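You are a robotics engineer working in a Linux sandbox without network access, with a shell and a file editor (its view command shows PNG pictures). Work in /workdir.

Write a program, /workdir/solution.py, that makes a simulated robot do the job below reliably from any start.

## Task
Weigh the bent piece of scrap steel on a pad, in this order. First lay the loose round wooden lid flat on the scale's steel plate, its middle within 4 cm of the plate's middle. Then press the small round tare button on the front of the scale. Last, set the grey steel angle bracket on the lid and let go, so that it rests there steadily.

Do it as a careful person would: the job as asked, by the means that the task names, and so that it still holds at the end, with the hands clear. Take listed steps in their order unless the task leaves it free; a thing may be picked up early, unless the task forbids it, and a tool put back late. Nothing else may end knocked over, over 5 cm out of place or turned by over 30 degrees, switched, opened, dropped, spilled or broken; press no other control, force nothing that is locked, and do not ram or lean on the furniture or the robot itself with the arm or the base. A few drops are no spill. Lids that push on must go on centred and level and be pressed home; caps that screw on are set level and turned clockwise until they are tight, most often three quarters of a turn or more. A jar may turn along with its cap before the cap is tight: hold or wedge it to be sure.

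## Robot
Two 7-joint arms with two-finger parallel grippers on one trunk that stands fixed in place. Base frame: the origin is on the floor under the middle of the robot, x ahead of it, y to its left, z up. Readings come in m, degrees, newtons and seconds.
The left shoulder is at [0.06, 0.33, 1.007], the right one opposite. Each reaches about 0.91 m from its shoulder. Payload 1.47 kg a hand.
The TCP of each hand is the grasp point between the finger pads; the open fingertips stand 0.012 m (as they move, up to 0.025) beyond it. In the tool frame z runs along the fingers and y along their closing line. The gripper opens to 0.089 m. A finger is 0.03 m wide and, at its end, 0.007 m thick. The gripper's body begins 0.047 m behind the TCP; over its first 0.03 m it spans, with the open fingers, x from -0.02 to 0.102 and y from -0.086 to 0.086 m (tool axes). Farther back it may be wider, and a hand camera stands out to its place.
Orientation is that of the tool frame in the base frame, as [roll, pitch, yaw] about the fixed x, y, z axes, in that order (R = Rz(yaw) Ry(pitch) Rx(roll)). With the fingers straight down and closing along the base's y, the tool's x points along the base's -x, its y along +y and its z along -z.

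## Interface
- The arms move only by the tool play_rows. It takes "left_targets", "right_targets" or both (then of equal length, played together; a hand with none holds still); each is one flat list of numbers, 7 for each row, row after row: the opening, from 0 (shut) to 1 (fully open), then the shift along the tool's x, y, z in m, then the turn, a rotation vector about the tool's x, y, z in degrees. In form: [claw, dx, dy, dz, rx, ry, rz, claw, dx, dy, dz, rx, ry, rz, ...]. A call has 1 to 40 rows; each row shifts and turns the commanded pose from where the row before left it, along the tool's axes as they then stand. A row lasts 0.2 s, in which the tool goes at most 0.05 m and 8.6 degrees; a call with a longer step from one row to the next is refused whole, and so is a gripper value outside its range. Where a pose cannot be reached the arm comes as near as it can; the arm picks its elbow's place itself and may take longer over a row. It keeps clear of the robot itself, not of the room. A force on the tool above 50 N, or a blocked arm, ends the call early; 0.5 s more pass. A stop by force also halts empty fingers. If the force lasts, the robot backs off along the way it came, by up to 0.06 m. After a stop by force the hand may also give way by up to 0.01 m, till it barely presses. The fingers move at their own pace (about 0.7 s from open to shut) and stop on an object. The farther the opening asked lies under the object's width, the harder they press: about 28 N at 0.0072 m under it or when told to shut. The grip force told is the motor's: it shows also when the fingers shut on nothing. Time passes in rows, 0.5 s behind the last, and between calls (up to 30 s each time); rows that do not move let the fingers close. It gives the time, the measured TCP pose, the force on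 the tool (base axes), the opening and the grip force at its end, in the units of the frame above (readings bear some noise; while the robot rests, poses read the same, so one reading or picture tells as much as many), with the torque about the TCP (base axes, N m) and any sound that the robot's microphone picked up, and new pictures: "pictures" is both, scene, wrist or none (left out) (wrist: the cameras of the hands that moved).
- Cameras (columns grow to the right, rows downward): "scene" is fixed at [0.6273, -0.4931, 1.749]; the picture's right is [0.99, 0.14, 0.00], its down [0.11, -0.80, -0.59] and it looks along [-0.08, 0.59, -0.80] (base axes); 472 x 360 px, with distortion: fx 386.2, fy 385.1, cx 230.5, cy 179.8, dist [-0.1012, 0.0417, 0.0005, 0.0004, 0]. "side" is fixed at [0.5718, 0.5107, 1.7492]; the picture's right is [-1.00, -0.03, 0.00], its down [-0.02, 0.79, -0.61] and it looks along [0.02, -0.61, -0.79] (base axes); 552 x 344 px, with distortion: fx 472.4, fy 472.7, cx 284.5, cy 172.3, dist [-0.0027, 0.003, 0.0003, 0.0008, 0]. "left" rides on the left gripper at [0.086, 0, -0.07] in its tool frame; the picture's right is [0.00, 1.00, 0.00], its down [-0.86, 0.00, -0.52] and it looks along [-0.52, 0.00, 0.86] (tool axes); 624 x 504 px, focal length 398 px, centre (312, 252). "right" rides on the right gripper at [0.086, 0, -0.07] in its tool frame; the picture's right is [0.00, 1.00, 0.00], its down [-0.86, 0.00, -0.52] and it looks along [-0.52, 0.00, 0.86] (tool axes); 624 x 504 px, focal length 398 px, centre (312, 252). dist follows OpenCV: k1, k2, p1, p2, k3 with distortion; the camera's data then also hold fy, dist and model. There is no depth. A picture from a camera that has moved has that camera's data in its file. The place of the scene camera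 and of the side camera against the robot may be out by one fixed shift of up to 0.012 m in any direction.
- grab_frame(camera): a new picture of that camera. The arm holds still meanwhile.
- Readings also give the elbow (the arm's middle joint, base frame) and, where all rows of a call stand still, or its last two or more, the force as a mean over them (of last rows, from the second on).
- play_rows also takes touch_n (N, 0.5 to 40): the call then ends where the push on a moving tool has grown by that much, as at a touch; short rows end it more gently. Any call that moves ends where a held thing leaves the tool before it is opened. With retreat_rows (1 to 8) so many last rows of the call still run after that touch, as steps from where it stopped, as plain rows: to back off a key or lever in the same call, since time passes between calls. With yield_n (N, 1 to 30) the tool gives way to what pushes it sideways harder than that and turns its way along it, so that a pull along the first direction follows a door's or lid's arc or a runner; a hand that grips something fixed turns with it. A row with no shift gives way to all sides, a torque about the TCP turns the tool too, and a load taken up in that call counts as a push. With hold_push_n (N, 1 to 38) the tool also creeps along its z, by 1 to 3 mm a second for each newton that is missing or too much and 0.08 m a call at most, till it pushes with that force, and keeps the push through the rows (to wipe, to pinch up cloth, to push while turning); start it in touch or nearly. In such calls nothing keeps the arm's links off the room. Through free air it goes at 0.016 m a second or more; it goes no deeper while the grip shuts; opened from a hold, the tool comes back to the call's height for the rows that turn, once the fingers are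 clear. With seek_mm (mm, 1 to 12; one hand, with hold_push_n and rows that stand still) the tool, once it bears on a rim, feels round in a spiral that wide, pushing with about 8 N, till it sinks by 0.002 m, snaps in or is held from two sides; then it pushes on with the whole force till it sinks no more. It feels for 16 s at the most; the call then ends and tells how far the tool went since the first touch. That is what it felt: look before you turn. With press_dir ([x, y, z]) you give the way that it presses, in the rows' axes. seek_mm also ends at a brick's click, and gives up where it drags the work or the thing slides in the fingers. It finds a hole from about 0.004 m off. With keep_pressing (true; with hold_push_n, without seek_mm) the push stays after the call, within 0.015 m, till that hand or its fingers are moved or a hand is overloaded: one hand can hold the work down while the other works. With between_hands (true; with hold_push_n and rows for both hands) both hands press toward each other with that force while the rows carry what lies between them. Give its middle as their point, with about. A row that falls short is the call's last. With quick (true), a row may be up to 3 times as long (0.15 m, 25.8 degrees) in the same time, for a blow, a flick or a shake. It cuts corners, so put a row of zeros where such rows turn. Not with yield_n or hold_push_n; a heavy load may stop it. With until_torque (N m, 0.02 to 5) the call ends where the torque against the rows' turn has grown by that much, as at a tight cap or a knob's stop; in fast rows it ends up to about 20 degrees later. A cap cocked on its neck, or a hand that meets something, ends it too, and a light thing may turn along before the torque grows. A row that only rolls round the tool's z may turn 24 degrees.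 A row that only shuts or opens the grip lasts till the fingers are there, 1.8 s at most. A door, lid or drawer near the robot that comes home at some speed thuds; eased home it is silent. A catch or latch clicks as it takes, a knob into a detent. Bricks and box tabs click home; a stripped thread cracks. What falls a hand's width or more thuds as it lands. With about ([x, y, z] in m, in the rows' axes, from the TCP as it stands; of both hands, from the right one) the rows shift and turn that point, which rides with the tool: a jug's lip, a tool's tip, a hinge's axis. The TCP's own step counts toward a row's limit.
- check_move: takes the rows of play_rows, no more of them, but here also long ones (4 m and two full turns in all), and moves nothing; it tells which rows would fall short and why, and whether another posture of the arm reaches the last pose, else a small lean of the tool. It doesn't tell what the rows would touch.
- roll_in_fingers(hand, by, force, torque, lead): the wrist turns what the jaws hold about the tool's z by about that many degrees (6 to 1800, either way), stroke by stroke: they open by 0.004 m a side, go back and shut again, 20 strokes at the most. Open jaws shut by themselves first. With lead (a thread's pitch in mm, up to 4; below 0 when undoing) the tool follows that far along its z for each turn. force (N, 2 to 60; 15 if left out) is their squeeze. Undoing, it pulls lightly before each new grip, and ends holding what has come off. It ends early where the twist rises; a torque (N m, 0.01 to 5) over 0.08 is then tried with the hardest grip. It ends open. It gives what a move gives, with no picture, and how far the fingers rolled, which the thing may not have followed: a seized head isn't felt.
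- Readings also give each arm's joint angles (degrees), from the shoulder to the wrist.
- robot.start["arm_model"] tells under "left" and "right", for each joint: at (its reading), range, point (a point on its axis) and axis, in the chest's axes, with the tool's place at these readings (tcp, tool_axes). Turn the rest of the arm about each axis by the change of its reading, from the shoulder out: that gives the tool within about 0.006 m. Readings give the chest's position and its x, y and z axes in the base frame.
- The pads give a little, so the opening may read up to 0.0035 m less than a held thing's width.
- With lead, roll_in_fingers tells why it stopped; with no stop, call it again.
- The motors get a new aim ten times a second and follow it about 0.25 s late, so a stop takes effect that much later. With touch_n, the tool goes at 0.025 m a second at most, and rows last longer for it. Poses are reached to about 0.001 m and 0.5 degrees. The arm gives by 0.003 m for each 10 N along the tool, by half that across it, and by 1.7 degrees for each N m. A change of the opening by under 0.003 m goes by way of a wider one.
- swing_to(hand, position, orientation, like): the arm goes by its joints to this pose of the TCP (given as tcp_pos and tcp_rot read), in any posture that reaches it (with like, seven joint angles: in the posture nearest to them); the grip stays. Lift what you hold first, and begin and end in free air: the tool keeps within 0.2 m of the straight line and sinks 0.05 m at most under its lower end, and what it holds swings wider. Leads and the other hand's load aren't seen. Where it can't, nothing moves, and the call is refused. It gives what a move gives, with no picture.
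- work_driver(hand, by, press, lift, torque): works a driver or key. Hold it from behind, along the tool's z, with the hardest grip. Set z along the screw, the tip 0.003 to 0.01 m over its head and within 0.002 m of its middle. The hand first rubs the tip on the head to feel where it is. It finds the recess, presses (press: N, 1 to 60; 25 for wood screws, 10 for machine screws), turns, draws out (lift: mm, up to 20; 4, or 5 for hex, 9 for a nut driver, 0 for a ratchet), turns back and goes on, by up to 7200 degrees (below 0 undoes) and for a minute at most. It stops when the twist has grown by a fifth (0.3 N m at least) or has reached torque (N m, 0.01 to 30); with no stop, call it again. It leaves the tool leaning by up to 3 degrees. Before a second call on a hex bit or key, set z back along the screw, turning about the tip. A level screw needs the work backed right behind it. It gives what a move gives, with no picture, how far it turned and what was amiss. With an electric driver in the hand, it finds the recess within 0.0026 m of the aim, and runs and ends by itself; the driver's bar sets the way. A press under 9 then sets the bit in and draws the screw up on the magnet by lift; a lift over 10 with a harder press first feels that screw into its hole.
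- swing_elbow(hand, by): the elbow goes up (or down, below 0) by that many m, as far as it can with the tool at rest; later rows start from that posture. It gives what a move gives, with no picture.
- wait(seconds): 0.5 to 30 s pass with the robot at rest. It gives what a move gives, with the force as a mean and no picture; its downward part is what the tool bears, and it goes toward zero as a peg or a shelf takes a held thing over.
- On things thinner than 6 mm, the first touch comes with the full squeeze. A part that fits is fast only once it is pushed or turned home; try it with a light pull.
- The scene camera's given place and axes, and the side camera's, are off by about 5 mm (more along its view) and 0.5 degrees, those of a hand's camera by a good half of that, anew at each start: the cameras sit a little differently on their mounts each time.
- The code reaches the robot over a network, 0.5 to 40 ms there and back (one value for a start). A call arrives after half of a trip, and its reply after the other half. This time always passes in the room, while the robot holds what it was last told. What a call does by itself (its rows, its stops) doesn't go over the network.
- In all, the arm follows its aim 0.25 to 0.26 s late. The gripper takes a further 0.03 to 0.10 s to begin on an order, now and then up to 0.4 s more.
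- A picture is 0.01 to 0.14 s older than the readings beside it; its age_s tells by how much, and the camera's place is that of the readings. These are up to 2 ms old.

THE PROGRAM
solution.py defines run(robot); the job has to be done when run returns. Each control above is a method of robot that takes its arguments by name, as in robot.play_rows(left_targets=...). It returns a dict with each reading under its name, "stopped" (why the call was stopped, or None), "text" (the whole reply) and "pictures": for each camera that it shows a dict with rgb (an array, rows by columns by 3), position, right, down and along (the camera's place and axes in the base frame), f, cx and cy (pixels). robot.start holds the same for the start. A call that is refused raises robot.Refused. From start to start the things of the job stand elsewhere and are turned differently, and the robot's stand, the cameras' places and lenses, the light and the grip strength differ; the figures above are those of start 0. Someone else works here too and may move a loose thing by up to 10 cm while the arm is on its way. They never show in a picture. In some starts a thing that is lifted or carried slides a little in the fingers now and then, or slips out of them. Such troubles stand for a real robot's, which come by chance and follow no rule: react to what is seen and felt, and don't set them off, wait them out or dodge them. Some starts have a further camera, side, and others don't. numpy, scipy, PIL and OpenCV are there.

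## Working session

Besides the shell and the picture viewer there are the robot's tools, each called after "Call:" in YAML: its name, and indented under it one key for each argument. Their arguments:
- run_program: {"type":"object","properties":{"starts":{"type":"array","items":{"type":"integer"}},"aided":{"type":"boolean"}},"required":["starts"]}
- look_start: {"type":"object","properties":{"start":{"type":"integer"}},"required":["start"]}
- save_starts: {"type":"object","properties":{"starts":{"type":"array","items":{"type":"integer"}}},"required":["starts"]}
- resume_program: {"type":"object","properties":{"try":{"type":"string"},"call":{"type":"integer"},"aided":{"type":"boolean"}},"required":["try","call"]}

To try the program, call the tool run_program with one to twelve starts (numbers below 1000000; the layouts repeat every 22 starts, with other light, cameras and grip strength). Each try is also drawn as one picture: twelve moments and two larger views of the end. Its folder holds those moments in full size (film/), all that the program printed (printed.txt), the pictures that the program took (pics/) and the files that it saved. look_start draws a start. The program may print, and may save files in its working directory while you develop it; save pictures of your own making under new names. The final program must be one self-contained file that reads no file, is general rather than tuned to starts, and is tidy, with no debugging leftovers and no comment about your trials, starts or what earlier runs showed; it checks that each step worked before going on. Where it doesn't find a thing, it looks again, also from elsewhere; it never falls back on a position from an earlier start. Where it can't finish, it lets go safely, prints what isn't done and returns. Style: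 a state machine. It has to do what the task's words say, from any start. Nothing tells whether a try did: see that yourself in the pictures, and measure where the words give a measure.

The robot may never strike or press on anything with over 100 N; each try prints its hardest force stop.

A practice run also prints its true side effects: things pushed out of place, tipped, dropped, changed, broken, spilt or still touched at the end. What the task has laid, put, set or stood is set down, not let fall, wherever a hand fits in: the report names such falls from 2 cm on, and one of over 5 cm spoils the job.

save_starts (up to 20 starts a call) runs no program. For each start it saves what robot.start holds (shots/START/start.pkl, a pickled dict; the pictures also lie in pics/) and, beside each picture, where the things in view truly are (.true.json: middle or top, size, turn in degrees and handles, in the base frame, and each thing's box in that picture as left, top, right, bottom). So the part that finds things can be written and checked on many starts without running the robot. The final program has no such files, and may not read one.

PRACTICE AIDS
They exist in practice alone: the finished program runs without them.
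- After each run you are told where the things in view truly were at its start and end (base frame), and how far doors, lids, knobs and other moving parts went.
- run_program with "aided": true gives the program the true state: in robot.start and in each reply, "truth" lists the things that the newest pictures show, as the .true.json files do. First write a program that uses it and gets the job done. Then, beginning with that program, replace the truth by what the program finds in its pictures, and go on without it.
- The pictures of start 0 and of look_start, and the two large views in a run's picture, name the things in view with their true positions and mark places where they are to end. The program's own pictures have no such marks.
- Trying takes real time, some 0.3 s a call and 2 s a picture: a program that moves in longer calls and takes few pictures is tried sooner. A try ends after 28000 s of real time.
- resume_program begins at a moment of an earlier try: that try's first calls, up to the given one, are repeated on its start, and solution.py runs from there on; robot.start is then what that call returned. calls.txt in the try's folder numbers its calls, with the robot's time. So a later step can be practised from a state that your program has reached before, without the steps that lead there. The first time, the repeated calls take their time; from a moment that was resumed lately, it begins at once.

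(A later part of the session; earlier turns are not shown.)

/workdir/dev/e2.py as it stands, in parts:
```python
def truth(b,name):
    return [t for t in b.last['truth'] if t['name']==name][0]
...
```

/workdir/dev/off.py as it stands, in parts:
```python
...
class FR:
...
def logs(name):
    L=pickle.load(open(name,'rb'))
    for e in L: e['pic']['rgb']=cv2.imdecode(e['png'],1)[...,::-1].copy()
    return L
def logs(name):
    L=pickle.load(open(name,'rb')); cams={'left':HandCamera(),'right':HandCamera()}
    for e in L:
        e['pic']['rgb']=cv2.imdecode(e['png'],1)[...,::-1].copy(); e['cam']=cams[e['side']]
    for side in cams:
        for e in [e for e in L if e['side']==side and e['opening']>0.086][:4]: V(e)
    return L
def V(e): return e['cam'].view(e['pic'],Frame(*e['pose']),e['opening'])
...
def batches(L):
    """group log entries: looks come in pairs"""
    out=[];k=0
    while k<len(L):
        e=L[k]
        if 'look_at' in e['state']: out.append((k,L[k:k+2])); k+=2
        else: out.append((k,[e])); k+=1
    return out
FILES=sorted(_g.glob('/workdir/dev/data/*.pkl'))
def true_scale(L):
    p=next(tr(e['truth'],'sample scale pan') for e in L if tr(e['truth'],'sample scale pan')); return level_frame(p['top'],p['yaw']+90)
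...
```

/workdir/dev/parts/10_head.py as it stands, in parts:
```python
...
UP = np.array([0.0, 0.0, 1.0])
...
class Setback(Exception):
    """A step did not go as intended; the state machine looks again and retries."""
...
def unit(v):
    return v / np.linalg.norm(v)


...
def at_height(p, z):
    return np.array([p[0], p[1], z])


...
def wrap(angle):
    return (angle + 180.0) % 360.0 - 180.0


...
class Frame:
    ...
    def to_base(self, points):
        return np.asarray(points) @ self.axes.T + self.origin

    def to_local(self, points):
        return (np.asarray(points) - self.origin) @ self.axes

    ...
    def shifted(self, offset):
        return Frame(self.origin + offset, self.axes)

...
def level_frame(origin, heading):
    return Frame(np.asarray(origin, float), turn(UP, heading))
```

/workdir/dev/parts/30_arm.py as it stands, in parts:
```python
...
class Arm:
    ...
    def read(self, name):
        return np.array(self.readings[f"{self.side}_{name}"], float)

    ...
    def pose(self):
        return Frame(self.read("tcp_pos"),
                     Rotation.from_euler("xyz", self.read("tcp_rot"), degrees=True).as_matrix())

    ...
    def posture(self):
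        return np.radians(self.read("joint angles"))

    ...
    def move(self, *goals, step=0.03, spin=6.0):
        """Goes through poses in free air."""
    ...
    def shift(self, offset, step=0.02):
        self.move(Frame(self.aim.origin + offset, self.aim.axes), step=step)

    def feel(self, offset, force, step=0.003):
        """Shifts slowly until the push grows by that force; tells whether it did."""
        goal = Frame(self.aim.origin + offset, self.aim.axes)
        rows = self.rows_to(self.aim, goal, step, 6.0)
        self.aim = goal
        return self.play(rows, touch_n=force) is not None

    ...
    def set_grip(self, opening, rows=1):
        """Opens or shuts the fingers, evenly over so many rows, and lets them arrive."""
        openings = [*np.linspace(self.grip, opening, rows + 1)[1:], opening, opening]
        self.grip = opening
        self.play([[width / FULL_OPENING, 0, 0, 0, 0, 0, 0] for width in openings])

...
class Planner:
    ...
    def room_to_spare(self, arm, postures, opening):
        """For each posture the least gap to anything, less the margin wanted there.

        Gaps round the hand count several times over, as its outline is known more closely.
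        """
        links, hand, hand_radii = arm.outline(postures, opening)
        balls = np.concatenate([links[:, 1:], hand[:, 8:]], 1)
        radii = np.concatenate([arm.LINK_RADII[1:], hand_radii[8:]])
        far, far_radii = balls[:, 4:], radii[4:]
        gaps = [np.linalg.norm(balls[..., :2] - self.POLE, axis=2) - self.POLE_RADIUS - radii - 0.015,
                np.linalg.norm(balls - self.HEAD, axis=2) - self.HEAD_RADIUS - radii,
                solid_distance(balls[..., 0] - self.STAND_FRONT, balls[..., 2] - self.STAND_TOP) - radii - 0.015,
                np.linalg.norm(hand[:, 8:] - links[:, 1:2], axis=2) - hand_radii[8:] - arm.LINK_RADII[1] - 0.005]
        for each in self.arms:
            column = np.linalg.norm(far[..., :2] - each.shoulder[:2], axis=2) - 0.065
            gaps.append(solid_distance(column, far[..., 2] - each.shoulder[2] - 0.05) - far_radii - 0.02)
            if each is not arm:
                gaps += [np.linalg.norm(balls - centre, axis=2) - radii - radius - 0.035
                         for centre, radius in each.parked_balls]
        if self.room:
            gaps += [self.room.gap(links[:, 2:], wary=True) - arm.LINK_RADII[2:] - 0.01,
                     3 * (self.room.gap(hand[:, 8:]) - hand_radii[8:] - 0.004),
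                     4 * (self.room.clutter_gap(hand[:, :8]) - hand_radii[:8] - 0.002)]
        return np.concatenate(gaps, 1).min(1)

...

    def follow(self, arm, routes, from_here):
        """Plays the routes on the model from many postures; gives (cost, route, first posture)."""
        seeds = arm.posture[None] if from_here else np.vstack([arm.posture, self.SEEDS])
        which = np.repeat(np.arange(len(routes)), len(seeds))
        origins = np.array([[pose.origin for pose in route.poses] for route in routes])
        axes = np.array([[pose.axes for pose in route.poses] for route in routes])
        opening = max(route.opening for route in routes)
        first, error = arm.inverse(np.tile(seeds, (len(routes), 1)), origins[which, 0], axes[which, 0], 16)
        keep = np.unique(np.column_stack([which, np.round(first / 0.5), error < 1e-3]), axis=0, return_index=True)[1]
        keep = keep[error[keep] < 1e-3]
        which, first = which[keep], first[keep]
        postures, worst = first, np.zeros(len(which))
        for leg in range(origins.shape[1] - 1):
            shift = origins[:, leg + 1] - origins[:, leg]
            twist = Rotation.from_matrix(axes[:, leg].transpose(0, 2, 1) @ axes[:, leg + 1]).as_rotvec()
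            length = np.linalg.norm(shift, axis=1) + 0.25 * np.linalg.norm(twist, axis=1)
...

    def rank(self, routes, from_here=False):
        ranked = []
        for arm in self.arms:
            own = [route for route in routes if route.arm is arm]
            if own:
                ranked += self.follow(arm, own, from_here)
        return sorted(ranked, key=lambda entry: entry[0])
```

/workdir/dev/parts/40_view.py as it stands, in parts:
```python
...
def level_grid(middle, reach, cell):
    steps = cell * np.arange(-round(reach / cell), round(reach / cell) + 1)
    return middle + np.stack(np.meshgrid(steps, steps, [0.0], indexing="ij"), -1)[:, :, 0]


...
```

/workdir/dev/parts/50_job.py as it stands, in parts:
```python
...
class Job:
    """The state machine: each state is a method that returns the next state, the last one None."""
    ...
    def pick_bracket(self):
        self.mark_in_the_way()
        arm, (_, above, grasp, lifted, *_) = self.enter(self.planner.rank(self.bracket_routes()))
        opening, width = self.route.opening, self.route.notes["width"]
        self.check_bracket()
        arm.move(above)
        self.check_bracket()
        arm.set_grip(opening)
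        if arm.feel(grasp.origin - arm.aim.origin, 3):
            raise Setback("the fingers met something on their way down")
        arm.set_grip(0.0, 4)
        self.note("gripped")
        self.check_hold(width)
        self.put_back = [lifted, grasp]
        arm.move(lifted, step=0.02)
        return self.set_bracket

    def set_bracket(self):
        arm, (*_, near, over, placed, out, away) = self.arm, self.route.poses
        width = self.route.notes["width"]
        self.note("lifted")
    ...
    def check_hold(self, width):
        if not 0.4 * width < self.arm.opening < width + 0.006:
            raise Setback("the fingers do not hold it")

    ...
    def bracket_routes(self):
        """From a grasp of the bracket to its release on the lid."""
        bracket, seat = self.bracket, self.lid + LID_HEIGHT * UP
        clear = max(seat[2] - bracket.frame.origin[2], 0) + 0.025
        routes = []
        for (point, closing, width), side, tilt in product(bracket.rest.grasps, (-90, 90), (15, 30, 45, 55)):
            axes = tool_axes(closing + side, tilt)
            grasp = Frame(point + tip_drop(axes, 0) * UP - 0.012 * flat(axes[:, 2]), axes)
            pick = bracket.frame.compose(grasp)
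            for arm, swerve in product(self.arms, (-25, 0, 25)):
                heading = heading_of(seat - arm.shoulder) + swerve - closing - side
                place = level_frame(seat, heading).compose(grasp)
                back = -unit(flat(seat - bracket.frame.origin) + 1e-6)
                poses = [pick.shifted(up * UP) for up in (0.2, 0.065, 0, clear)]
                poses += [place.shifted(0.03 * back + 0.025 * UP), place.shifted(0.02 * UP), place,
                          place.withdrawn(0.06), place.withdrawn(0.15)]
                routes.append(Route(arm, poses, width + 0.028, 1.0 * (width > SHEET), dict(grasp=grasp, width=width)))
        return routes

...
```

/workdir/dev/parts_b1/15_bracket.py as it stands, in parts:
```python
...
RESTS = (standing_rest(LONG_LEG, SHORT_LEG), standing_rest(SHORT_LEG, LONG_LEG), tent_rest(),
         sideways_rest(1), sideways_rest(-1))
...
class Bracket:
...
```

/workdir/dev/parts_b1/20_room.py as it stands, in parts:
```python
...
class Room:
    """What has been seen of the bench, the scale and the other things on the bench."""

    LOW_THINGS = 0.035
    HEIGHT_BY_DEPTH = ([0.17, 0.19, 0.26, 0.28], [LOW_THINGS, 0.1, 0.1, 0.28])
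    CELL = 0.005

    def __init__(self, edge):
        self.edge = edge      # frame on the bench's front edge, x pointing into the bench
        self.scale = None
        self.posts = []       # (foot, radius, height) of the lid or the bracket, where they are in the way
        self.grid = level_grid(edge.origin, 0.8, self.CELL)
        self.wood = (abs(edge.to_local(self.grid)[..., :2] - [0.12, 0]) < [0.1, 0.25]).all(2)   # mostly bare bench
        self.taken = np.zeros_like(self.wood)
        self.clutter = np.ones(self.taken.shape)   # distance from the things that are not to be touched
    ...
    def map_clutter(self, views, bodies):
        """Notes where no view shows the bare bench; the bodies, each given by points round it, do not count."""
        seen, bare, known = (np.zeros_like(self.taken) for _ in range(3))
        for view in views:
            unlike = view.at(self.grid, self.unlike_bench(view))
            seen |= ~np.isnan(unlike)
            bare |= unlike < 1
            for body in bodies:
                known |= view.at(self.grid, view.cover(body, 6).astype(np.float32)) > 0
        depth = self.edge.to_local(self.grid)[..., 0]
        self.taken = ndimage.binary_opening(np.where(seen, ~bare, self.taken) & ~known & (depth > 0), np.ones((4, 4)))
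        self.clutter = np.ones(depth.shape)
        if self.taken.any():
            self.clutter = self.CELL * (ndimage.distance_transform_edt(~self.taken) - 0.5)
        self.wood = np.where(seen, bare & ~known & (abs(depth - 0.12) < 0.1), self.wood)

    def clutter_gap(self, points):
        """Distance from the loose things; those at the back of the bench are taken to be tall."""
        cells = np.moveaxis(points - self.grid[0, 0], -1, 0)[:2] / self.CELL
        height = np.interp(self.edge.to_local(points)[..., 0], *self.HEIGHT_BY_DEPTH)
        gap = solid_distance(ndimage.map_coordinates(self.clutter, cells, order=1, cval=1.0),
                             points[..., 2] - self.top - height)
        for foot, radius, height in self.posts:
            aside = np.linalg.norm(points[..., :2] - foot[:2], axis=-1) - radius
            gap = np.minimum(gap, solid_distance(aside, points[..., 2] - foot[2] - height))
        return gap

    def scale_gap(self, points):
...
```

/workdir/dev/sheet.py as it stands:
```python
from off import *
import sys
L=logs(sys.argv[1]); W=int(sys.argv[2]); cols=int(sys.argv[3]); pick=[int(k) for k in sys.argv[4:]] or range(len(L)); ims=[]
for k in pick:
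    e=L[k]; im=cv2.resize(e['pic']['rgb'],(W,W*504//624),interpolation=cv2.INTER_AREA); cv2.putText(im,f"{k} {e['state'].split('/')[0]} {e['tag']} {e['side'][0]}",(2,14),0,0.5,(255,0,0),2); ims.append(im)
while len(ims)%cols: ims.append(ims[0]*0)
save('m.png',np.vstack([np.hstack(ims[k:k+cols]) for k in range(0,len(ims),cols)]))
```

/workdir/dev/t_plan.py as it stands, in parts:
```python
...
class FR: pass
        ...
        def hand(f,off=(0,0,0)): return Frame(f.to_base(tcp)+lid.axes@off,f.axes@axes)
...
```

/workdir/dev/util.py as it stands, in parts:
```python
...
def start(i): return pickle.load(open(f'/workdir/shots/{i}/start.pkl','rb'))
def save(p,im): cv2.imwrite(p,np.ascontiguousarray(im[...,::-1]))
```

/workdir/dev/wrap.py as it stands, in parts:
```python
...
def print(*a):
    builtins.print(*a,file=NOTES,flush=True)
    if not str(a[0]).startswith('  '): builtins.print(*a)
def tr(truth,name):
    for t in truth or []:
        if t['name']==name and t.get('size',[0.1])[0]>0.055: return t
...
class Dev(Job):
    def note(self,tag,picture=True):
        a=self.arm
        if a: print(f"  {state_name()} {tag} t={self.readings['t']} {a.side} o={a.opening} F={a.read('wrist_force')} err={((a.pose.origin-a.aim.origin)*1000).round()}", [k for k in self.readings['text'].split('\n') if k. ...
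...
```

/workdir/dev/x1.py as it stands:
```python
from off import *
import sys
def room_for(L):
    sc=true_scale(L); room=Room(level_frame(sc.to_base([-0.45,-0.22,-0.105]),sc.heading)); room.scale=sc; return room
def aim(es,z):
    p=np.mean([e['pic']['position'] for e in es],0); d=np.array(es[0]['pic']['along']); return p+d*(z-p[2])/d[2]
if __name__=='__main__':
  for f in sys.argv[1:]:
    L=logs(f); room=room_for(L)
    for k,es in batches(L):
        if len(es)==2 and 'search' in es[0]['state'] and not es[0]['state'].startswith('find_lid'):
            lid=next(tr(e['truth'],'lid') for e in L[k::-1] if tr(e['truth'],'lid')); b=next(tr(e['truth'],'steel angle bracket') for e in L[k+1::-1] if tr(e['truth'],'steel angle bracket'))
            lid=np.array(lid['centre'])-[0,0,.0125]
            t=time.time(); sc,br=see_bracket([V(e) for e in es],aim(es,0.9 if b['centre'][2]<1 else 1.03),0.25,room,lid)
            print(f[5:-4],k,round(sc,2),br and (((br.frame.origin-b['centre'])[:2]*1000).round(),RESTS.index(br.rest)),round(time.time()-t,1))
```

Call:
run_program:
  starts: [214,215,216,217,218,219,100003,500007]
  aided: true

```text
start 214: the program ran to its end; ended at 246 s after 161 calls; force stops 0; side effects: none; picture: runs/020_start214/film.png
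truly, at the start (base frame, m): lid middle [0.51, -0.2, 0.913], turned 90.0 degrees; sample scale pan top [0.83, 0.02, 1.005], turned -90.0 degrees; sample scale tare button middle [0.666, -0.04, 0.964], slid to -0.0 (shut 0.0, open 0.002); steel angle bracket middle [0.543, 0.165, 0.922], turned -153.0 degrees; sponge middle [0.49, -0.05, 0.916]; batch ticket middle [0.5, -0.35, 0.9], turned -94.0 degrees
truly, at the end (base frame, m): lid middle [0.829, 0.024, 1.018], turned 84.0 degrees; sample scale pan top [0.83, 0.02, 1.005], turned -90.0 degrees; sample scale tare button middle [0.666, -0.04, 0.964], slid to -0.0 (shut 0.0, open 0.002); steel angle bracket middle [0.829, 0.025, 1.053], turned 115.0 degrees
truly, parts that move: sample scale tare button slides from 0 (shut) to 2 (open) mm: -0 at the start, -0 to 2 on the way, -0 at the end; spray bottle trigger turns from 0 (shut) to 20 (open) degrees: -0 at the start, -0 to -0 on the way, -0 at the end; left sample bench drawer slides from 0 (shut) to 415 (open) mm: 0 at the start, 0 to 0 on the way, 0 at the end
Done: the lid is on the plate, the scale is tared and the bracket rests on the lid.
cpu 33 mount [1.0, 1.0]

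start 215: the program ran to its end; ended at 235 s after 158 calls; force stops 0; side effects: none; picture: runs/020_start215/film.png
truly, at the start (base frame, m): lid middle [0.46, -0.25, 0.913], turned 90.0 degrees; sample scale pan top [0.78, -0.03, 1.005], turned -90.0 degrees; sample scale tare button middle [0.616, -0.09, 0.964], slid to -0.0 (shut 0.0, open 0.002); steel angle bracket middle [0.414, 0.09, 0.922], turned -13.0 degrees; sponge middle [0.44, -0.1, 0.916]; batch ticket middle [0.45, -0.4, 0.9], turned -94.0 degrees
truly, at the end (base frame, m): lid middle [0.777, -0.024, 1.018], turned 89.0 degrees; sample scale pan top [0.78, -0.03, 1.005], turned -90.0 degrees; sample scale tare button middle [0.616, -0.09, 0.964], slid to -0.0 (shut 0.0, open 0.002); steel angle bracket middle [0.777, -0.024, 1.053], turned -92.0 degrees; lid middle [0.62, -0.64, 1.09], turned -180.0 degrees
truly, parts that move: sample scale tare button slides from 0 (shut) to 2 (open) mm: -0 at the start, -0 to 2 on the way, -0 at the end; spray bottle trigger turns from 0 (shut) to 20 (open) degrees: -0 at the start, -0 to -0 on the way, -0 at the end; left sample bench drawer slides from 0 (shut) to 415 (open) mm: 0 at the start, 0 to 0 on the way, 0 at the end
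Done: the lid is on the plate, the scale is tared and the bracket rests on the lid.
cpu 42 mount [0.87, 0.98]

start 216: the program ran to its end; ended at 255 s after 161 calls; force stops 0; side effects: none; picture: runs/020_start216/film.png
truly, at the start (base frame, m): lid middle [0.46, -0.25, 0.913], turned 90.0 degrees; sample scale pan top [0.78, -0.03, 1.005], turned -90.0 degrees; sample scale tare button middle [0.616, -0.09, 0.964], slid to -0.0 (shut 0.0, open 0.002); steel angle bracket middle [0.478, 0.105, 0.922], turned -52.0 degrees; sponge middle [0.44, -0.1, 0.916]; batch ticket middle [0.45, -0.4, 0.9], turned -94.0 degrees
truly, at the end (base frame, m): lid middle [0.781, -0.03, 1.018], turned 90.0 degrees; sample scale pan top [0.78, -0.03, 1.005], turned -90.0 degrees; sample scale tare button middle [0.616, -0.09, 0.964], slid to -0.0 (shut 0.0, open 0.002); steel angle bracket middle [0.781, -0.028, 1.053], turned -92.0 degrees; lid middle [0.62, -0.64, 1.09], turned -180.0 degrees
truly, parts that move: sample scale tare button slides from 0 (shut) to 2 (open) mm: -0 at the start, -0 to 2 on the way, -0 at the end; spray bottle trigger turns from 0 (shut) to 20 (open) degrees: -0 at the start, -0 to -0 on the way, -0 at the end; left sample bench drawer slides from 0 (shut) to 415 (open) mm: 0 at the start, 0 to 0 on the way, 0 at the end
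Done: the lid is on the plate, the scale is tared and the bracket rests on the lid.
cpu 43 mount [0.9, 1.0]

start 217: the program ran to its end; ended at 237 s after 157 calls; force stops 0; side effects: none; picture: runs/020_start217/film.png
truly, at the start (base frame, m): lid middle [0.46, -0.15, 0.913], turned 90.0 degrees; sample scale pan top [0.78, 0.07, 1.005], turned -90.0 degrees; sample scale tare button middle [0.616, 0.01, 0.964], slid to -0.0 (shut 0.0, open 0.002); steel angle bracket middle [0.492, 0.131, 0.922], turned 99.0 degrees; sponge middle [0.44, 0.0, 0.916]; batch ticket middle [0.45, -0.3, 0.9], turned -94.0 degrees
truly, at the end (base frame, m): lid middle [0.78, 0.071, 1.018], turned 84.0 degrees; sample scale pan top [0.78, 0.07, 1.005], turned -90.0 degrees; sample scale tare button middle [0.616, 0.01, 0.964], slid to -0.0 (shut 0.0, open 0.002); steel angle bracket middle [0.782, 0.073, 1.053], turned 71.0 degrees; lid middle [0.62, -0.54, 1.09], turned -180.0 degrees
truly, parts that move: sample scale tare button slides from 0 (shut) to 2 (open) mm: -0 at the start, -0 to 2 on the way, -0 at the end; spray bottle trigger turns from 0 (shut) to 20 (open) degrees: -0 at the start, -0 to -0 on the way, -0 at the end; left sample bench drawer slides from 0 (shut) to 415 (open) mm: 0 at the start, 0 to 0 on the way, 0 at the end
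Done: the lid is on the plate, the scale is tared and the bracket rests on the lid.
cpu 37 mount [0.98, 1.0]

start 218: the program ran to its end; ended at 283 s after 189 calls; force stops 0; side effects: none; picture: runs/020_start218/film.png
truly, at the start (base frame, m): lid middle [0.51, -0.15, 0.913], turned 90.0 degrees; sample scale pan top [0.83, 0.07, 1.005], turned -90.0 degrees; sample scale tare button middle [0.666, 0.01, 0.964], slid to -0.0 (shut 0.0, open 0.002); steel angle bracket middle [0.557, 0.215, 0.922], turned 86.0 degrees; sponge middle [0.49, 0.0, 0.916]; batch ticket middle [0.5, -0.3, 0.9], turned -94.0 degrees
truly, at the end (base frame, m): lid middle [0.83, 0.069, 1.018], turned 78.0 degrees; sample scale pan top [0.83, 0.07, 1.005], turned -90.0 degrees; sample scale tare button middle [0.666, 0.01, 0.964], slid to -0.0 (shut 0.0, open 0.002); steel angle bracket middle [0.83, 0.068, 1.053], turned -18.0 degrees
truly, parts that move: sample scale tare button slides from 0 (shut) to 2 (open) mm: -0 at the start, -0 to 2 on the way, -0 at the end; spray bottle trigger turns from 0 (shut) to 20 (open) degrees: -0 at the start, -0 to -0 on the way, -0 at the end; left sample bench drawer slides from 0 (shut) to 415 (open) mm: 0 at the start, 0 to 0 on the way, 0 at the end
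pick_bracket: no hand can get there
pick_bracket: no hand can get there
Done: the lid is on the plate, the scale is tared and the bracket rests on the lid.
cpu 42 mount [1.0, 1.0]

start 219: the program ran to its end; ended at 235 s after 157 calls; force stops 0; side effects: none; picture: runs/020_start219/film.png
truly, at the start (base frame, m): lid middle [0.51, -0.2, 0.913], turned 90.0 degrees; sample scale pan top [0.83, 0.02, 1.005], turned -90.0 degrees; sample scale tare button middle [0.666, -0.04, 0.964], slid to -0.0 (shut 0.0, open 0.002); steel angle bracket middle [0.444, 0.053, 0.922], turned -41.0 degrees; sponge middle [0.49, -0.05, 0.916]
truly, at the end (base frame, m): lid middle [0.831, 0.024, 1.018], turned 81.0 degrees; sample scale pan top [0.83, 0.02, 1.005], turned -90.0 degrees; sample scale tare button middle [0.666, -0.04, 0.964], slid to -0.0 (shut 0.0, open 0.002); steel angle bracket middle [0.831, 0.024, 1.053], turned -20.0 degrees
truly, parts that move: sample scale tare button slides from 0 (shut) to 2 (open) mm: -0 at the start, -0 to 2 on the way, -0 at the end; spray bottle trigger turns from 0 (shut) to 20 (open) degrees: -0 at the start, -0 to -0 on the way, -0 at the end; left sample bench drawer slides from 0 (shut) to 415 (open) mm: 0 at the start, 0 to 0 on the way, 0 at the end; top tool cabinet drawer slides from 0 (shut) to 375 (open) mm: 0 at the start, 0 to 0 on the way, 0 at the end
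Done: the lid is on the plate, the scale is tared and the bracket rests on the lid.
cpu 37 mount [1.0, 0.99]

start 100003: the program ran to its end; ended at 241 s after 156 calls; force stops 0; side effects: none; picture: runs/020_start100003/film.png
truly, at the start (base frame, m): lid middle [0.46, -0.15, 0.913], turned 90.0 degrees; sample scale pan top [0.78, 0.07, 1.005], turned -90.0 degrees; sample scale tare button middle [0.616, 0.01, 0.964], slid to -0.0 (shut 0.0, open 0.002); steel angle bracket middle [0.38, 0.103, 0.922], turned -141.0 degrees; sponge middle [0.44, 0.0, 0.916]; batch ticket middle [0.45, -0.3, 0.9], turned -94.0 degrees; rubber stamp middle [0.68, -0.22, 0.939], turned -90.0 degrees
truly, at the end (base frame, m): lid middle [0.78, 0.074, 1.018], turned 76.0 degrees; sample scale pan top [0.78, 0.07, 1.005], turned -90.0 degrees; sample scale tare button middle [0.616, 0.01, 0.964], slid to -0.0 (shut 0.0, open 0.002); steel angle bracket middle [0.78, 0.073, 1.053], turned -110.0 degrees; lid middle [0.62, -0.54, 1.09], turned -180.0 degrees
truly, parts that move: sample scale tare button slides from 0 (shut) to 2 (open) mm: -0 at the start, -0 to 2 on the way, -0 at the end; spray bottle trigger turns from 0 (shut) to 20 (open) degrees: -0 at the start, -0 to -0 on the way, -0 at the end; left sample bench drawer slides from 0 (shut) to 415 (open) mm: 0 at the start, 0 to 0 on the way, 0 at the end
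Done: the lid is on the plate, the scale is tared and the bracket rests on the lid.
cpu 38 mount [1.0, 1.0]

start 500007: the program ran to its end; ended at 247 s after 157 calls; force stops 0; side effects: none; picture: runs/020_start500007/film.png
truly, at the start (base frame, m): lid middle [0.46, -0.15, 0.913], turned 90.0 degrees; sample scale pan top [0.78, 0.07, 1.005], turned -90.0 degrees; sample scale tare button middle [0.616, 0.01, 0.964], slid to -0.0 (shut 0.0, open 0.002); steel angle bracket middle [0.38, 0.103, 0.922], turned -141.0 degrees; sponge middle [0.44, 0.0, 0.916]; batch ticket middle [0.45, -0.3, 0.9], turned -94.0 degrees
truly, at the end (base frame, m): lid middle [0.78, 0.071, 1.018], turned 88.0 degrees; sample scale pan top [0.78, 0.07, 1.005], turned -90.0 degrees; sample scale tare button middle [0.616, 0.01, 0.964], slid to -0.0 (shut 0.0, open 0.002); steel angle bracket middle [0.78, 0.071, 1.053], turned -110.0 degrees; lid middle [0.62, -0.54, 1.09], turned -180.0 degrees
truly, parts that move: sample scale tare button slides from 0 (shut) to 2 (open) mm: -0 at the start, -0 to 2 on the way, -0 at the end; spray bottle trigger turns from 0 (shut) to 20 (open) degrees: -0 at the start, -0 to -0 on the way, -0 at the end; left sample bench drawer slides from 0 (shut) to 415 (open) mm: 0 at the start, 0 to 0 on the way, 0 at the end
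Done: the lid is on the plate, the scale is tared and the bracket rests on the lid.
cpu 41 mount [1.0, 1.0]
```

```bash
cd /workdir/dev; for d in ../runs/020_start*; do cp $d/log.pkl data/$(basename $d | sed 's/.*start/s/').pkl; done; grep -v "check" ../runs/020_start218/notes.txt | tail -22 | cut -c1-170; python3 - <<'E'
from off import *
for i in range(22):
    th=truth(i); p=th['sample scale pan']; sc=level_frame(p['top'],p['yaw']+90); b=th.get('steel angle bracket')
    print(i,sc.origin[:2],round(sc.heading),b and (sc.to_local(b['centre'])[:2].round(3),round(wrap(b['yaw']-sc.heading))))
E
python3 sheet.py data/s218.pkl 500 3 22 23 26 27 30 31
```

```text
  find_bracket/search/look_at/enter n=460 best=0.2 tilt=31 w=None t=177.6 left o=0.0001 F=[ 0.1 -0.4  0.1] err=[ 0. -1. -0.] 
  find_bracket/search/see_bracket BRK (np.True_, array([0.5562, 0.215 , 0.8995])) (86, 0) true ([0.557, 0.215, 0.922], 86.0, 0) t=184.2 left o=0.089 F=[0.6 1.  0.4] err=[
pick_bracket: no hand can get there
  recover trouble t=184.2 left o=0.089 F=[0.6 1.  0.4] err=[-1.  0. -1.] 
  find_lid/search/look_at/enter n=145 best=0.6 tilt=46 w=None t=193.4 left o=0.089 F=[0.4 0.2 0.1] err=[ 0.  0. -1.] 
  find_lid/search/see_lid LID (True, array([0.8306, 0.0683, 1.0047])) true [0.83, 0.069, 1.018] tilt 0 edge 0.4507 t=197.6 left o=0.089 F=[ 0.3 -0.3 -0.4] err=[-0.  0.  0
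  find_bracket/search/look_at/enter n=459 best=0.3 tilt=31 w=None t=200.1 left o=0.089 F=[-0.5  0.  -0.4] err=[-1.  0. -0.] 
  find_bracket/search/see_bracket BRK (np.True_, array([0.5569, 0.2151, 0.8995])) (86, 0) true ([0.557, 0.215, 0.922], 86.0, 0) t=204.3 left o=0.089 F=[0.3 0.4 0.5] err=[
pick_bracket: no hand can get there
  recover trouble t=204.3 left o=0.089 F=[0.3 0.4 0.5] err=[-1.  1.  0.] 
  find_lid/search/look_at/enter n=144 best=0.5 tilt=46 w=None t=212.8 left o=0.089 F=[-0.4 -1.1  0.2] err=[ 0. -1. -1.] 
  find_lid/search/see_lid LID (True, array([0.8307, 0.0683, 1.0044])) true [0.83, 0.069, 1.018] tilt 0 edge 0.4508 t=217.0 left o=0.089 F=[-0.1 -0.5  0.8] err=[-1.  1.  1
  find_bracket/search/look_at/enter n=454 best=0.3 tilt=31 w=None t=220.2 left o=0.089 F=[ 0.2 -0.9  0.1] err=[ 0. -0. -0.] 
  find_bracket/search/see_bracket BRK (np.True_, array([0.5569, 0.215 , 0.8995])) (86, 0) true ([0.557, 0.215, 0.922], 86.0, 0) t=225.2 left o=0.089 F=[-0.1  0.7 -0.8] er
  pick_bracket/enter n=48 best=4.3 tilt=55 w=0.04 t=232.6 left o=0.089 F=[ 0.5  0.5 -0.1] err=[ 0. -0.  0.] 
  pick_bracket gripped t=245.6 left o=0.0399 F=[ 0.3 -0.1 -0.2] err=[-1.  0.  1.] 
  set_bracket lifted t=248.1 left o=0.0399 F=[-0.5 -0.1 -1.2] err=[1. 0. 1.] 
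  set_bracket placed t=257.8 left o=0.0399 F=[ 0.  -0.7  0.1] err=[0. 0. 0.] 
  find_bracket/search/look_at/enter n=177 best=0.4 tilt=51 w=None t=266.3 left o=0.0699 F=[-0.5 -0.6  0.4] err=[ 1. -1. -1.] 
  find_bracket/search/see_bracket BRK (np.True_, array([0.8301, 0.0676, 1.0295])) (-18, 0) true ([0.83, 0.068, 1.053], -18.0, 0) t=272.6 left o=0.0888 F=[-0.1  0.   0.3] 
Done: the lid is on the plate, the scale is tared and the bracket rests on the lid.
cpu 42 mount [1.0, 1.0]
0 [0.83 0.07] 0 (array([-0.328,  0.045]), 34)
1 [ 0.78 -0.03] 0 (array([-0.294,  0.086]), -126)
2 [0.78 0.07] 0 (array([-0.418, -0.114]), -103)
3 [0.608 0.636] 45 (array([-0.415,  0.07 ]), 119)
4 [0.83 0.02] 0 (array([-0.323,  0.152]), -81)
5 [0.83 0.02] 0 (array([-0.307,  0.095]), -5)
6 [ 0.78 -0.03] 0 (array([-0.286,  0.037]), 43)
7 [0.63 0.12] 0 (array([-0.375,  0.046]), -162)
8 [0.83 0.07] 0 (array([-0.365,  0.128]), 168)
9 [0.88 0.07] 0 (array([-0.256,  0.024]), 98)
10 [0.83 0.07] 0 (array([-0.277,  0.085]), -16)
11 [ 0.78 -0.03] 0 (array([-0.421,  0.107]), -163)
12 [0.573 0.601] 45 (array([-0.326,  0.103]), 9)
13 [0.78 0.07] 0 (array([-0.4  ,  0.033]), -141)
14 [0.83 0.02] 0 (array([-0.254,  0.073]), -17)
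15 [0.78 0.07] 0 (array([-0.39 ,  0.033]), -170)
16 [0.83 0.02] 0 (array([-0.287,  0.145]), -153)
17 [ 0.78 -0.03] 0 (array([-0.366,  0.12 ]), -13)
18 [ 0.78 -0.03] 0 (array([-0.302,  0.135]), -52)
19 [0.78 0.07] 0 (array([-0.288,  0.061]), 99)
20 [0.83 0.07] 0 (array([-0.273,  0.145]), 86)
21 [0.83 0.02] 0 (array([-0.386,  0.033]), -41)
```

View /workdir/dev/m.png

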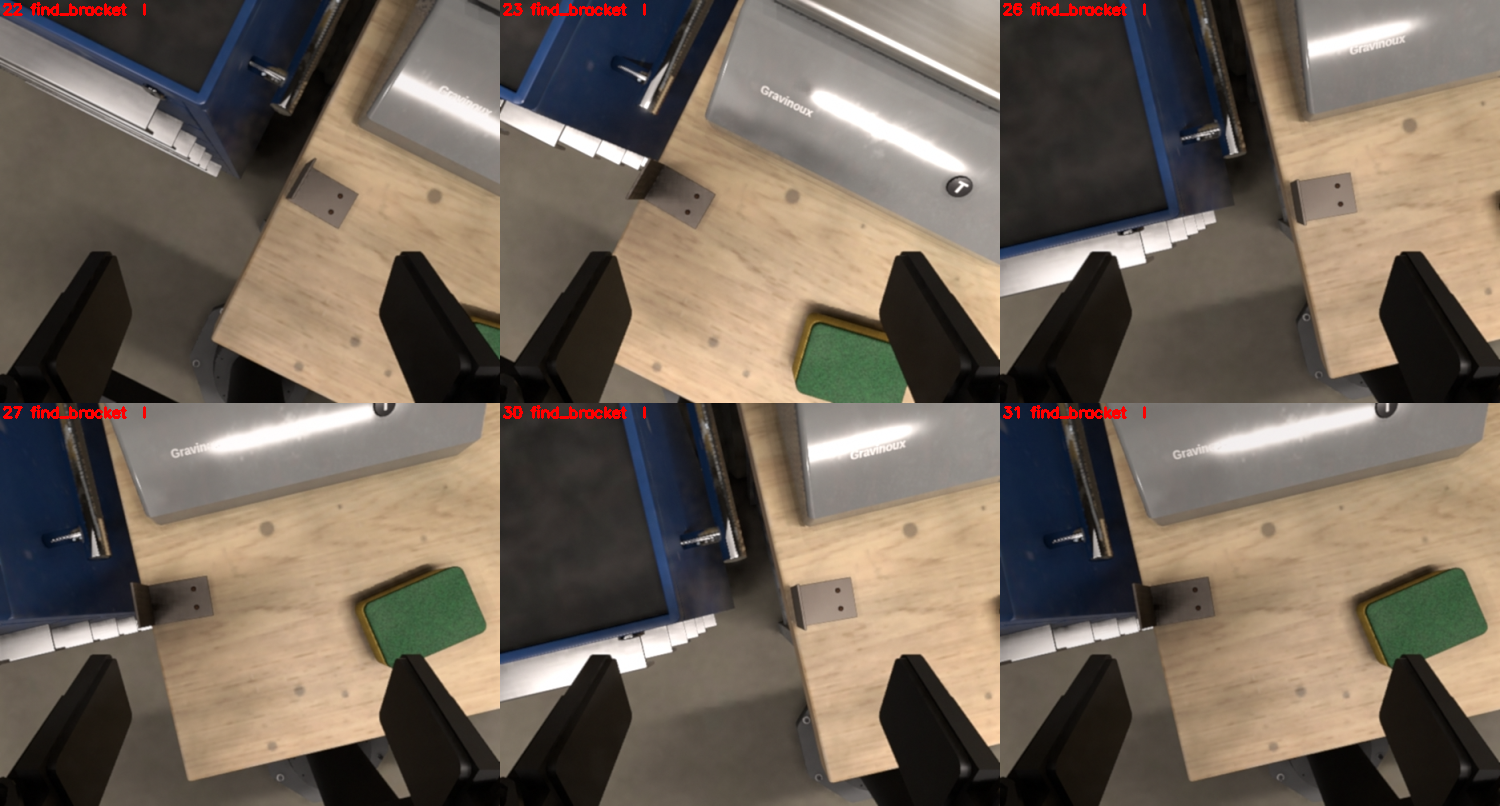

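```bash
cd /workdir/dev; cat > x5.py <<'E'
from x1 import *
L=logs('data/s218.pkl'); sc=true_scale(L)
def tri(*obs):
    A=np.zeros((3,3));b=np.zeros(3)
    for k,u,v in obs:
        w=V(L[k]); d=unit(w.axes@np.array([(u*624/500-w.centre[0])/w.focal,(v*624/500-w.centre[1])/w.focal,1])); M=np.eye(3)-np.outer(d,d); A+=M; b+=M@w.position
    p=np.linalg.solve(A,b); return (sc.to_local(p)+[0.45,0,0.105]).round(3)
print('corner',tri((22,203,103),(26,172,217),(30,176,213)))
print('handle end',tri((22,284,112),(26,236,155),(27,100,152),(30,236,157)))
print('handle foot',tri((22,254,66),(26,187,135),(27,48,140),(30,186,139)))
print('bench corner',tri((22,213,340),(26,326,375),(27,189,376)))
E
python3 x5.py
```

```text
corner [0.194 0.274 0.065]
handle end [ 0.24   0.217 -0.014]
handle foot [ 0.268  0.264 -0.01 ]
bench corner [-0.     0.179 -0.009]
```

View /workdir/start0/pics/000_scene.png

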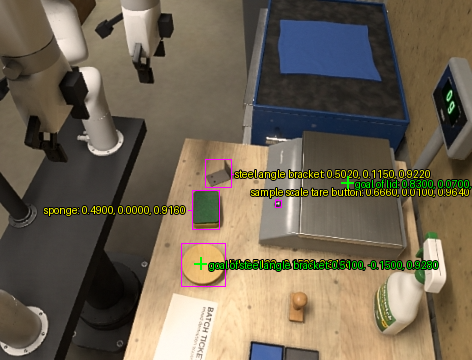

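```bash
cd /workdir/dev; python3 - <<'E'
def rep(a,b,n=1):
    global s
    assert s.count(a)>=1,a
    s=s.replace(a,b) if n==0 else s.replace(a,b,n)
p='parts/20_room.py'; s=open(p).read()
a=s.index('        depth = self.edge.to_local(self.grid)[..., 0]'); b=s.index('    def clutter_gap')
s=s[:a]+'''        depth, side, _ = np.moveaxis(self.edge.to_local(self.grid), -1, 0)
        self.wood = np.where(seen, bare & ~known & (abs(depth - 0.12) < 0.1), self.wood)
        on_bench = side[ndimage.binary_opening(self.wood, np.ones((8, 8)))]
        beyond_end = np.maximum(on_bench.min(initial=0) - side, side - on_bench.max(initial=0))
        possible = ~known & (depth > 0) & ((beyond_end < -0.005) | (beyond_end > self.FURNITURE_GAP))
        self.taken = ndimage.binary_opening(np.where(seen, ~bare, self.taken) & possible, np.ones((4, 4)))
        self.clutter = np.ones(depth.shape)
        if self.taken.any():
            self.clutter = self.CELL * (ndimage.distance_transform_edt(~self.taken) - 0.5)

'''+s[b:]
rep('''    CELL = 0.005
''','''    FURNITURE_GAP = 0.075   # kept free beside the bench's ends
    CELL = 0.005
''')
open(p,'w').write(s)
E
cat > x6.py <<'E'
from x1 import *
import re
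def job_for(f,upto=None):
    n=int(re.findall(r'\d+',f)[-1]); L=logs(f); r=FR(); r.start=start(n%22); job=Job(r); job.note=lambda *a,**k:None
    job.room=job.planner.room=room_for(L)
    for k,es in batches(L):
        if len(es)<2: continue
        lid=next(tr(e['truth'],'lid') for e in L[k+1::-1] if tr(e['truth'],'lid')); job.lid=np.array(lid['centre'])-[0,0,.0125]
        b=next(tr(e['truth'],'steel angle bracket') for e in L if tr(e['truth'],'steel angle bracket')); job.bracket=Bracket(level_frame(at_height(b['centre'],0.9),b['yaw']),RESTS[0])
        st=es[0]['state']
        if upto and st.startswith(upto): break
        if st.startswith(('survey','find_scale')) or (st.startswith('find_lid') and not job.lid_on_plate) or st.startswith('find_bracket'): job.map_clutter([V(e) for e in es])
        if st.startswith('find_bracket'): break
    for a in job.arms: job.readings[a.side+'_joint angles']=np.degrees(a.parked)
    job.L=L
    return job
def mapim(job):
    r=job.room; g=r.scale.to_base(level_grid(np.array([-0.25,-0.1,0]),0.4,0.003)); c=(np.moveaxis(g-r.grid[0,0],-1,0)[:2]/r.CELL).round().astype(int).clip(0,320)
    im=np.dstack([r.taken[c[0],c[1]]*255,r.wood[c[0],c[1]]*140,(r.scale_gap(at_z(g,0.91))<0)*255]).astype(np.uint8)
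    return im[::-1,::-1][30:215]
def at_z(g,z): g=g.copy(); g[...,2]=z; return g
if __name__=='__main__':
    ims=[mapim(job_for(f)) for f in FILES[-20:]]
    save('m.png',np.vstack([np.hstack(ims[k:k+5]) for k in range(0,20,5)]))
E
python3 x6.py
```

```text
(no output)
```

View /workdir/dev/m.png

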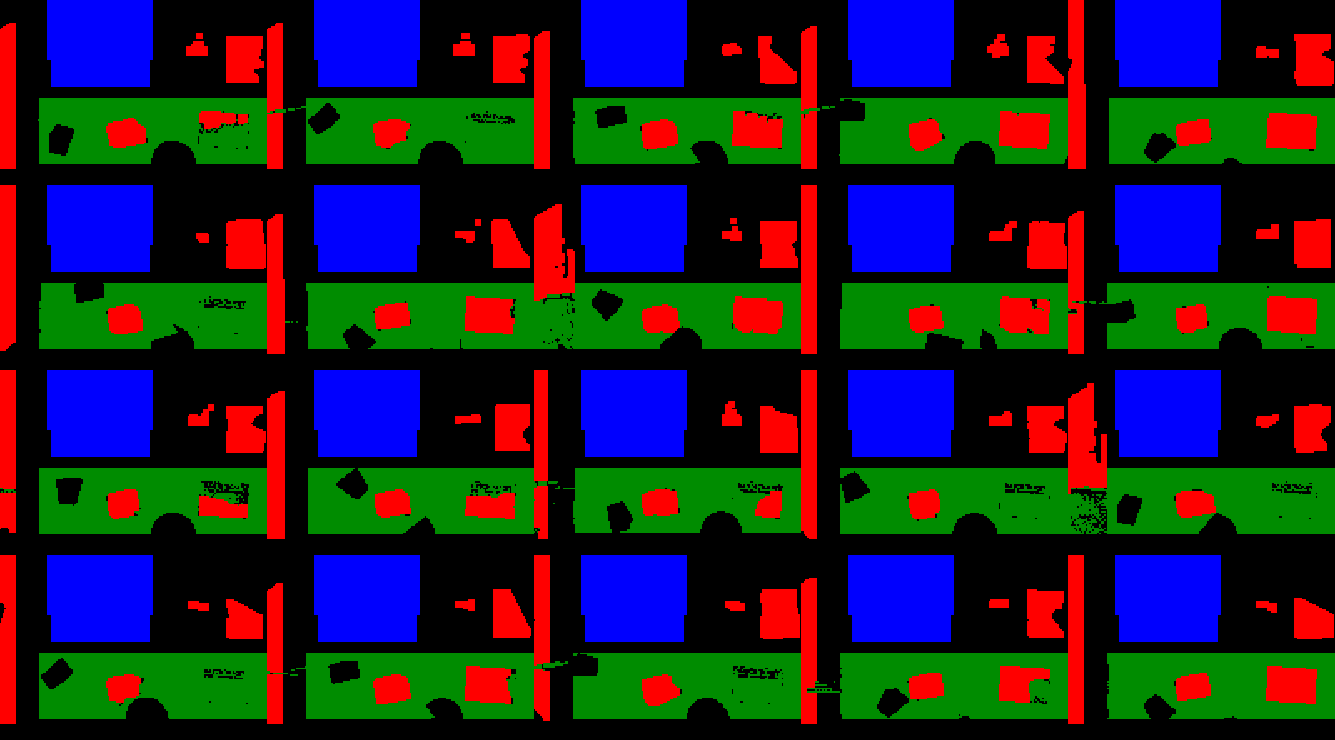

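```bash
cd /workdir/dev; cat > x7.py <<'E'
from x6 import *
def rect(c,yaw,a,b): return cv2.boxPoints(((c[0]*1000,c[1]*1000),(a*1000,b*1000),yaw))
def overlap(p,q): return cv2.intersectConvexConvex(p,q)[0]>0
def placements(rng,n):
    while n:
        c=rng.uniform([-0.43,-0.17],[-0.225,0.16]); yaw=rng.uniform(-180,180); p=rect(c,yaw,0.06,0.04)
        if overlap(p,rect([-0.34,-0.07],0,0.06+0.012,0.09+0.012)) or p[:,0].max()>-207 or p[:,0].min()<-455 or p[:,1].max()>185: continue
        n-=1; yield c,yaw
if __name__=='__main__':
  rng=np.random.default_rng(int(sys.argv[1]))
  for f in sys.argv[3:]:
    job=job_for(f); sc=job.room.scale; out=[]; t=time.time()
    for c,yaw in placements(rng,int(sys.argv[2])):
        job.bracket=Bracket(level_frame(sc.to_base([*c,-0.105]),yaw+sc.heading),RESTS[0])
        r=job.planner.rank(job.bracket_routes()); out.append(r[0][0] if r else 9)
        if out[-1]>3.5: print('  ',c.round(3),round(yaw),len(r),round(out[-1],1),r and r[0][1].notes['width'],flush=True)
    print(f,sc.origin,np.round(np.percentile(out,[50,90]),1),(np.array(out)==9).sum(),round((time.time()-t)/len(out),1),flush=True)
E
export OMP_NUM_THREADS=1 OPENBLAS_NUM_THREADS=1; (python3 x7.py 0 40 data/s218.pkl data/s205.pkl data/016_start122.pkl > o0.txt 2>&1 & python3 x7.py 1 40 data/s215.pkl data/012_start113.pkl data/016_start141.pkl > o1.txt 2>&1; wait); cat o0.txt o1.txt
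```

```text
   [-0.357  0.019] -64 0 9 []
   [-0.267 -0.094] -161 0 9 []
   [-0.418 -0.044] -25 0 9 []
   [-0.313 -0.168] 98 0 9 []
data/s218.pkl [0.83  0.07  1.005] [0.5 2.7] 4 5.2
   [-0.257 -0.03 ] 173 0 9 []
   [-0.316 -0.166] 77 0 9 []
   [-0.415 -0.089] 27 0 9 []
data/s205.pkl [0.63  0.12  1.005] [0.4 1.7] 3 4.8
data/016_start122.pkl [0.573 0.601 1.005] [0.4 0.5] 0 3.4
   [-0.269 -0.107] 109 0 9 []
   [-0.391 -0.143] 128 0 9 []
   [-0.26  -0.149] 117 47 4.1 0.04
   [-0.258 -0.041] 171 0 9 []
   [-0.277 -0.024] -105 0 9 []
data/s215.pkl [ 0.78  -0.03   1.005] [0.5 4.6] 4 5.3
   [-0.423 -0.108] 63 6 4.2 0.002
   [-0.419 -0.043] 22 0 9 []
   [-0.316  0.019] -133 0 9 []
data/012_start113.pkl [0.608 0.636 1.005] [0.3 2.4] 2 4.1
   [-0.247 -0.032] -85 0 9 []
   [-0.268 -0.004] -99 0 9 []
   [-0.247 -0.08 ] 175 24 4.1 0.04
   [-0.262 -0.059] 68 0 9 []
   [-0.381 -0.158] 97 0 9 []
   [-0.274 -0.118] -108 0 9 []
data/016_start141.pkl [0.88  0.07  1.005] [0.6 9. ] 5 4.0
```

```bash
cd /workdir/dev; python3 - <<'E'
def rep(a,b,n=1):
    global s
    assert s.count(a)>=1,a
    s=s.replace(a,b) if n==0 else s.replace(a,b,n)
p='parts/30_arm.py'; s=open(p).read()
a=s.index('    def rank(')
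s=s[:a]+'''    def rank(self, routes):
        """(cost, route, first posture) for each way of doing one of the routes, cheapest first."""
        batches = {}
        for route in routes:
            batches.setdefault((route.arm, route.opening), []).append(route)
        return sorted((entry for batch in batches.values() for entry in self.follow(batch)), key=lambda entry: entry[0])
'''
rep('''    def follow(self, arm, routes, from_here):
        """Plays the routes on the model from many postures; gives (cost, route, first posture)."""
        seeds = arm.posture[None] if from_here else np.vstack([arm.posture, self.SEEDS])
''','''    def follow(self, routes):
        """Plays routes of one arm and one opening on the model, from many postures."""
        arm, opening = routes[0].arm, routes[0].opening
        seeds = np.vstack([arm.posture, self.SEEDS])
''')
rep('''        opening = max(route.opening for route in routes)
''','')
open(p,'w').write(s)
E
export OMP_NUM_THREADS=1 OPENBLAS_NUM_THREADS=1; (python3 x7.py 0 40 data/s218.pkl data/s205.pkl  > o0.txt 2>&1 & python3 x7.py 1 40 data/s215.pkl  data/016_start141.pkl > o1.txt 2>&1; wait); cat o0.txt o1.txt
```

```text
   [-0.357  0.019] -64 0 9 []
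   [-0.267 -0.094] -161 0 9 []
   [-0.248 -0.095] -135 0 9 []
   [-0.418 -0.044] -25 0 9 []
   [-0.254 -0.088] -129 0 9 []
   [-0.313 -0.168] 98 0 9 []
data/s218.pkl [0.83  0.07  1.005] [0.5 9. ] 6 5.0
   [-0.264 -0.009] 176 0 9 []
   [-0.257 -0.03 ] 173 0 9 []
   [-0.316 -0.166] 77 0 9 []
   [-0.415 -0.089] 27 0 9 []
data/s205.pkl [0.63  0.12  1.005] [0.4 3.7] 4 5.0
   [-0.269 -0.107] 109 0 9 []
   [-0.391 -0.143] 128 0 9 []
   [-0.26  -0.149] 117 47 4.1 0.04
   [-0.258 -0.041] 171 0 9 []
   [-0.277 -0.024] -105 0 9 []
data/s215.pkl [ 0.78  -0.03   1.005] [0.5 4.6] 4 5.4
   [-0.423 -0.108] 63 0 9 []
   [-0.249 -0.066] -172 26 4.1 0.04
   [-0.251 -0.032] -150 0 9 []
   [-0.275 -0.148] -120 0 9 []
   [-0.419 -0.043] 22 0 9 []
   [-0.26  -0.111] 46 0 9 []
   [-0.243  0.   ] -71 0 9 []
   [-0.259 -0.153] 118 21 4.0 0.04
   [-0.263 -0.016] -82 0 9 []
   [-0.316  0.019] -133 0 9 []
   [-0.283  0.014] -28 0 9 []
data/016_start141.pkl [0.88  0.07  1.005] [0.6 9. ] 9 4.5
```

```bash
cd /workdir/dev; python3 - <<'E'
def rep(a,b,n=1):
    global s
    assert s.count(a)>=1,a
    s=s.replace(a,b) if n==0 else s.replace(a,b,n)
p='parts/30_arm.py'; s=open(p).read()
rep('''                     4 * (self.room.clutter_gap(hand[:, :8]) - hand_radii[:8] - 0.002)]''','''                     np.maximum(4 * (self.room.clutter_gap(hand[:, :8]) - hand_radii[:8] - 0.002), 0.001)]''')
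rep('''        Gaps round the hand count several times over, as its outline is known more closely.
''','''        Gaps round the hand count several times over, as its outline is known more closely.
        The fingertips, which feel their way, may come close to loose things if there is no other way.
''')
open(p,'w').write(s)
p='parts/50_job.py'; s=open(p).read()
rep('''        if arm.feel(grasp.origin - arm.aim.origin, 3):
            raise Setback("the fingers met something on their way down")
        arm.set_grip(0.0, 4)
        self.note("gripped")
        self.check_hold(width)
        self.put_back = [lifted, grasp]
        arm.move(lifted, step=0.02)
''','''        if arm.feel(grasp.origin - arm.aim.origin, 3):
            arm.shift(0.001 * UP)
        short = arm.aim.origin - grasp.origin
        if short[2] > self.bracket.rest.corners[:, 2].max() - 0.018:
            raise Setback("the fingers met something on their way down")
        arm.set_grip(0.0, 4)
        self.note("gripped")
        self.check_hold(width)
        self.route.poses = [pose.shifted(short) for pose in self.route.poses]
        self.put_back = [lifted.shifted(short), arm.aim]
        arm.move(self.put_back[0], step=0.02)
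''')
rep("(-90, 90), (15, 30, 45, 55)):","(-90, 90), (5, 20, 35, 45, 55)):")
open(p,'w').write(s)
E
export OMP_NUM_THREADS=1 OPENBLAS_NUM_THREADS=1; (python3 x7.py 0 40 data/s218.pkl data/s205.pkl  > o0.txt 2>&1 & python3 x7.py 1 40 data/s215.pkl  data/016_start141.pkl > o1.txt 2>&1; wait); cat o0.txt o1.txt
```

```text
   [-0.248 -0.095] -135 95 4.3 0.04
   [-0.418 -0.044] -25 88 4.3 0.04
   [-0.254 -0.088] -129 92 4.3 0.04
   [-0.313 -0.168] 98 134 4.3 0.04
data/s218.pkl [0.83  0.07  1.005] [0.5 3.5] 0 6.5
data/s205.pkl [0.63  0.12  1.005] [0.4 3.2] 0 7.6
data/s215.pkl [ 0.78  -0.03   1.005] [0.5 2.5] 0 7.1
   [-0.249 -0.066] -172 26 4.1 0.04
   [-0.251 -0.032] -150 23 4.4 0.04
   [-0.275 -0.148] -120 0 9 []
   [-0.26  -0.111] 46 0 9 []
   [-0.243  0.   ] -71 0 9 []
   [-0.259 -0.153] 118 21 4.0 0.04
   [-0.263 -0.016] -82 21 4.4 0.04
   [-0.283  0.014] -28 0 9 []
data/016_start141.pkl [0.88  0.07  1.005] [0.6 4.9] 4 6.7
```

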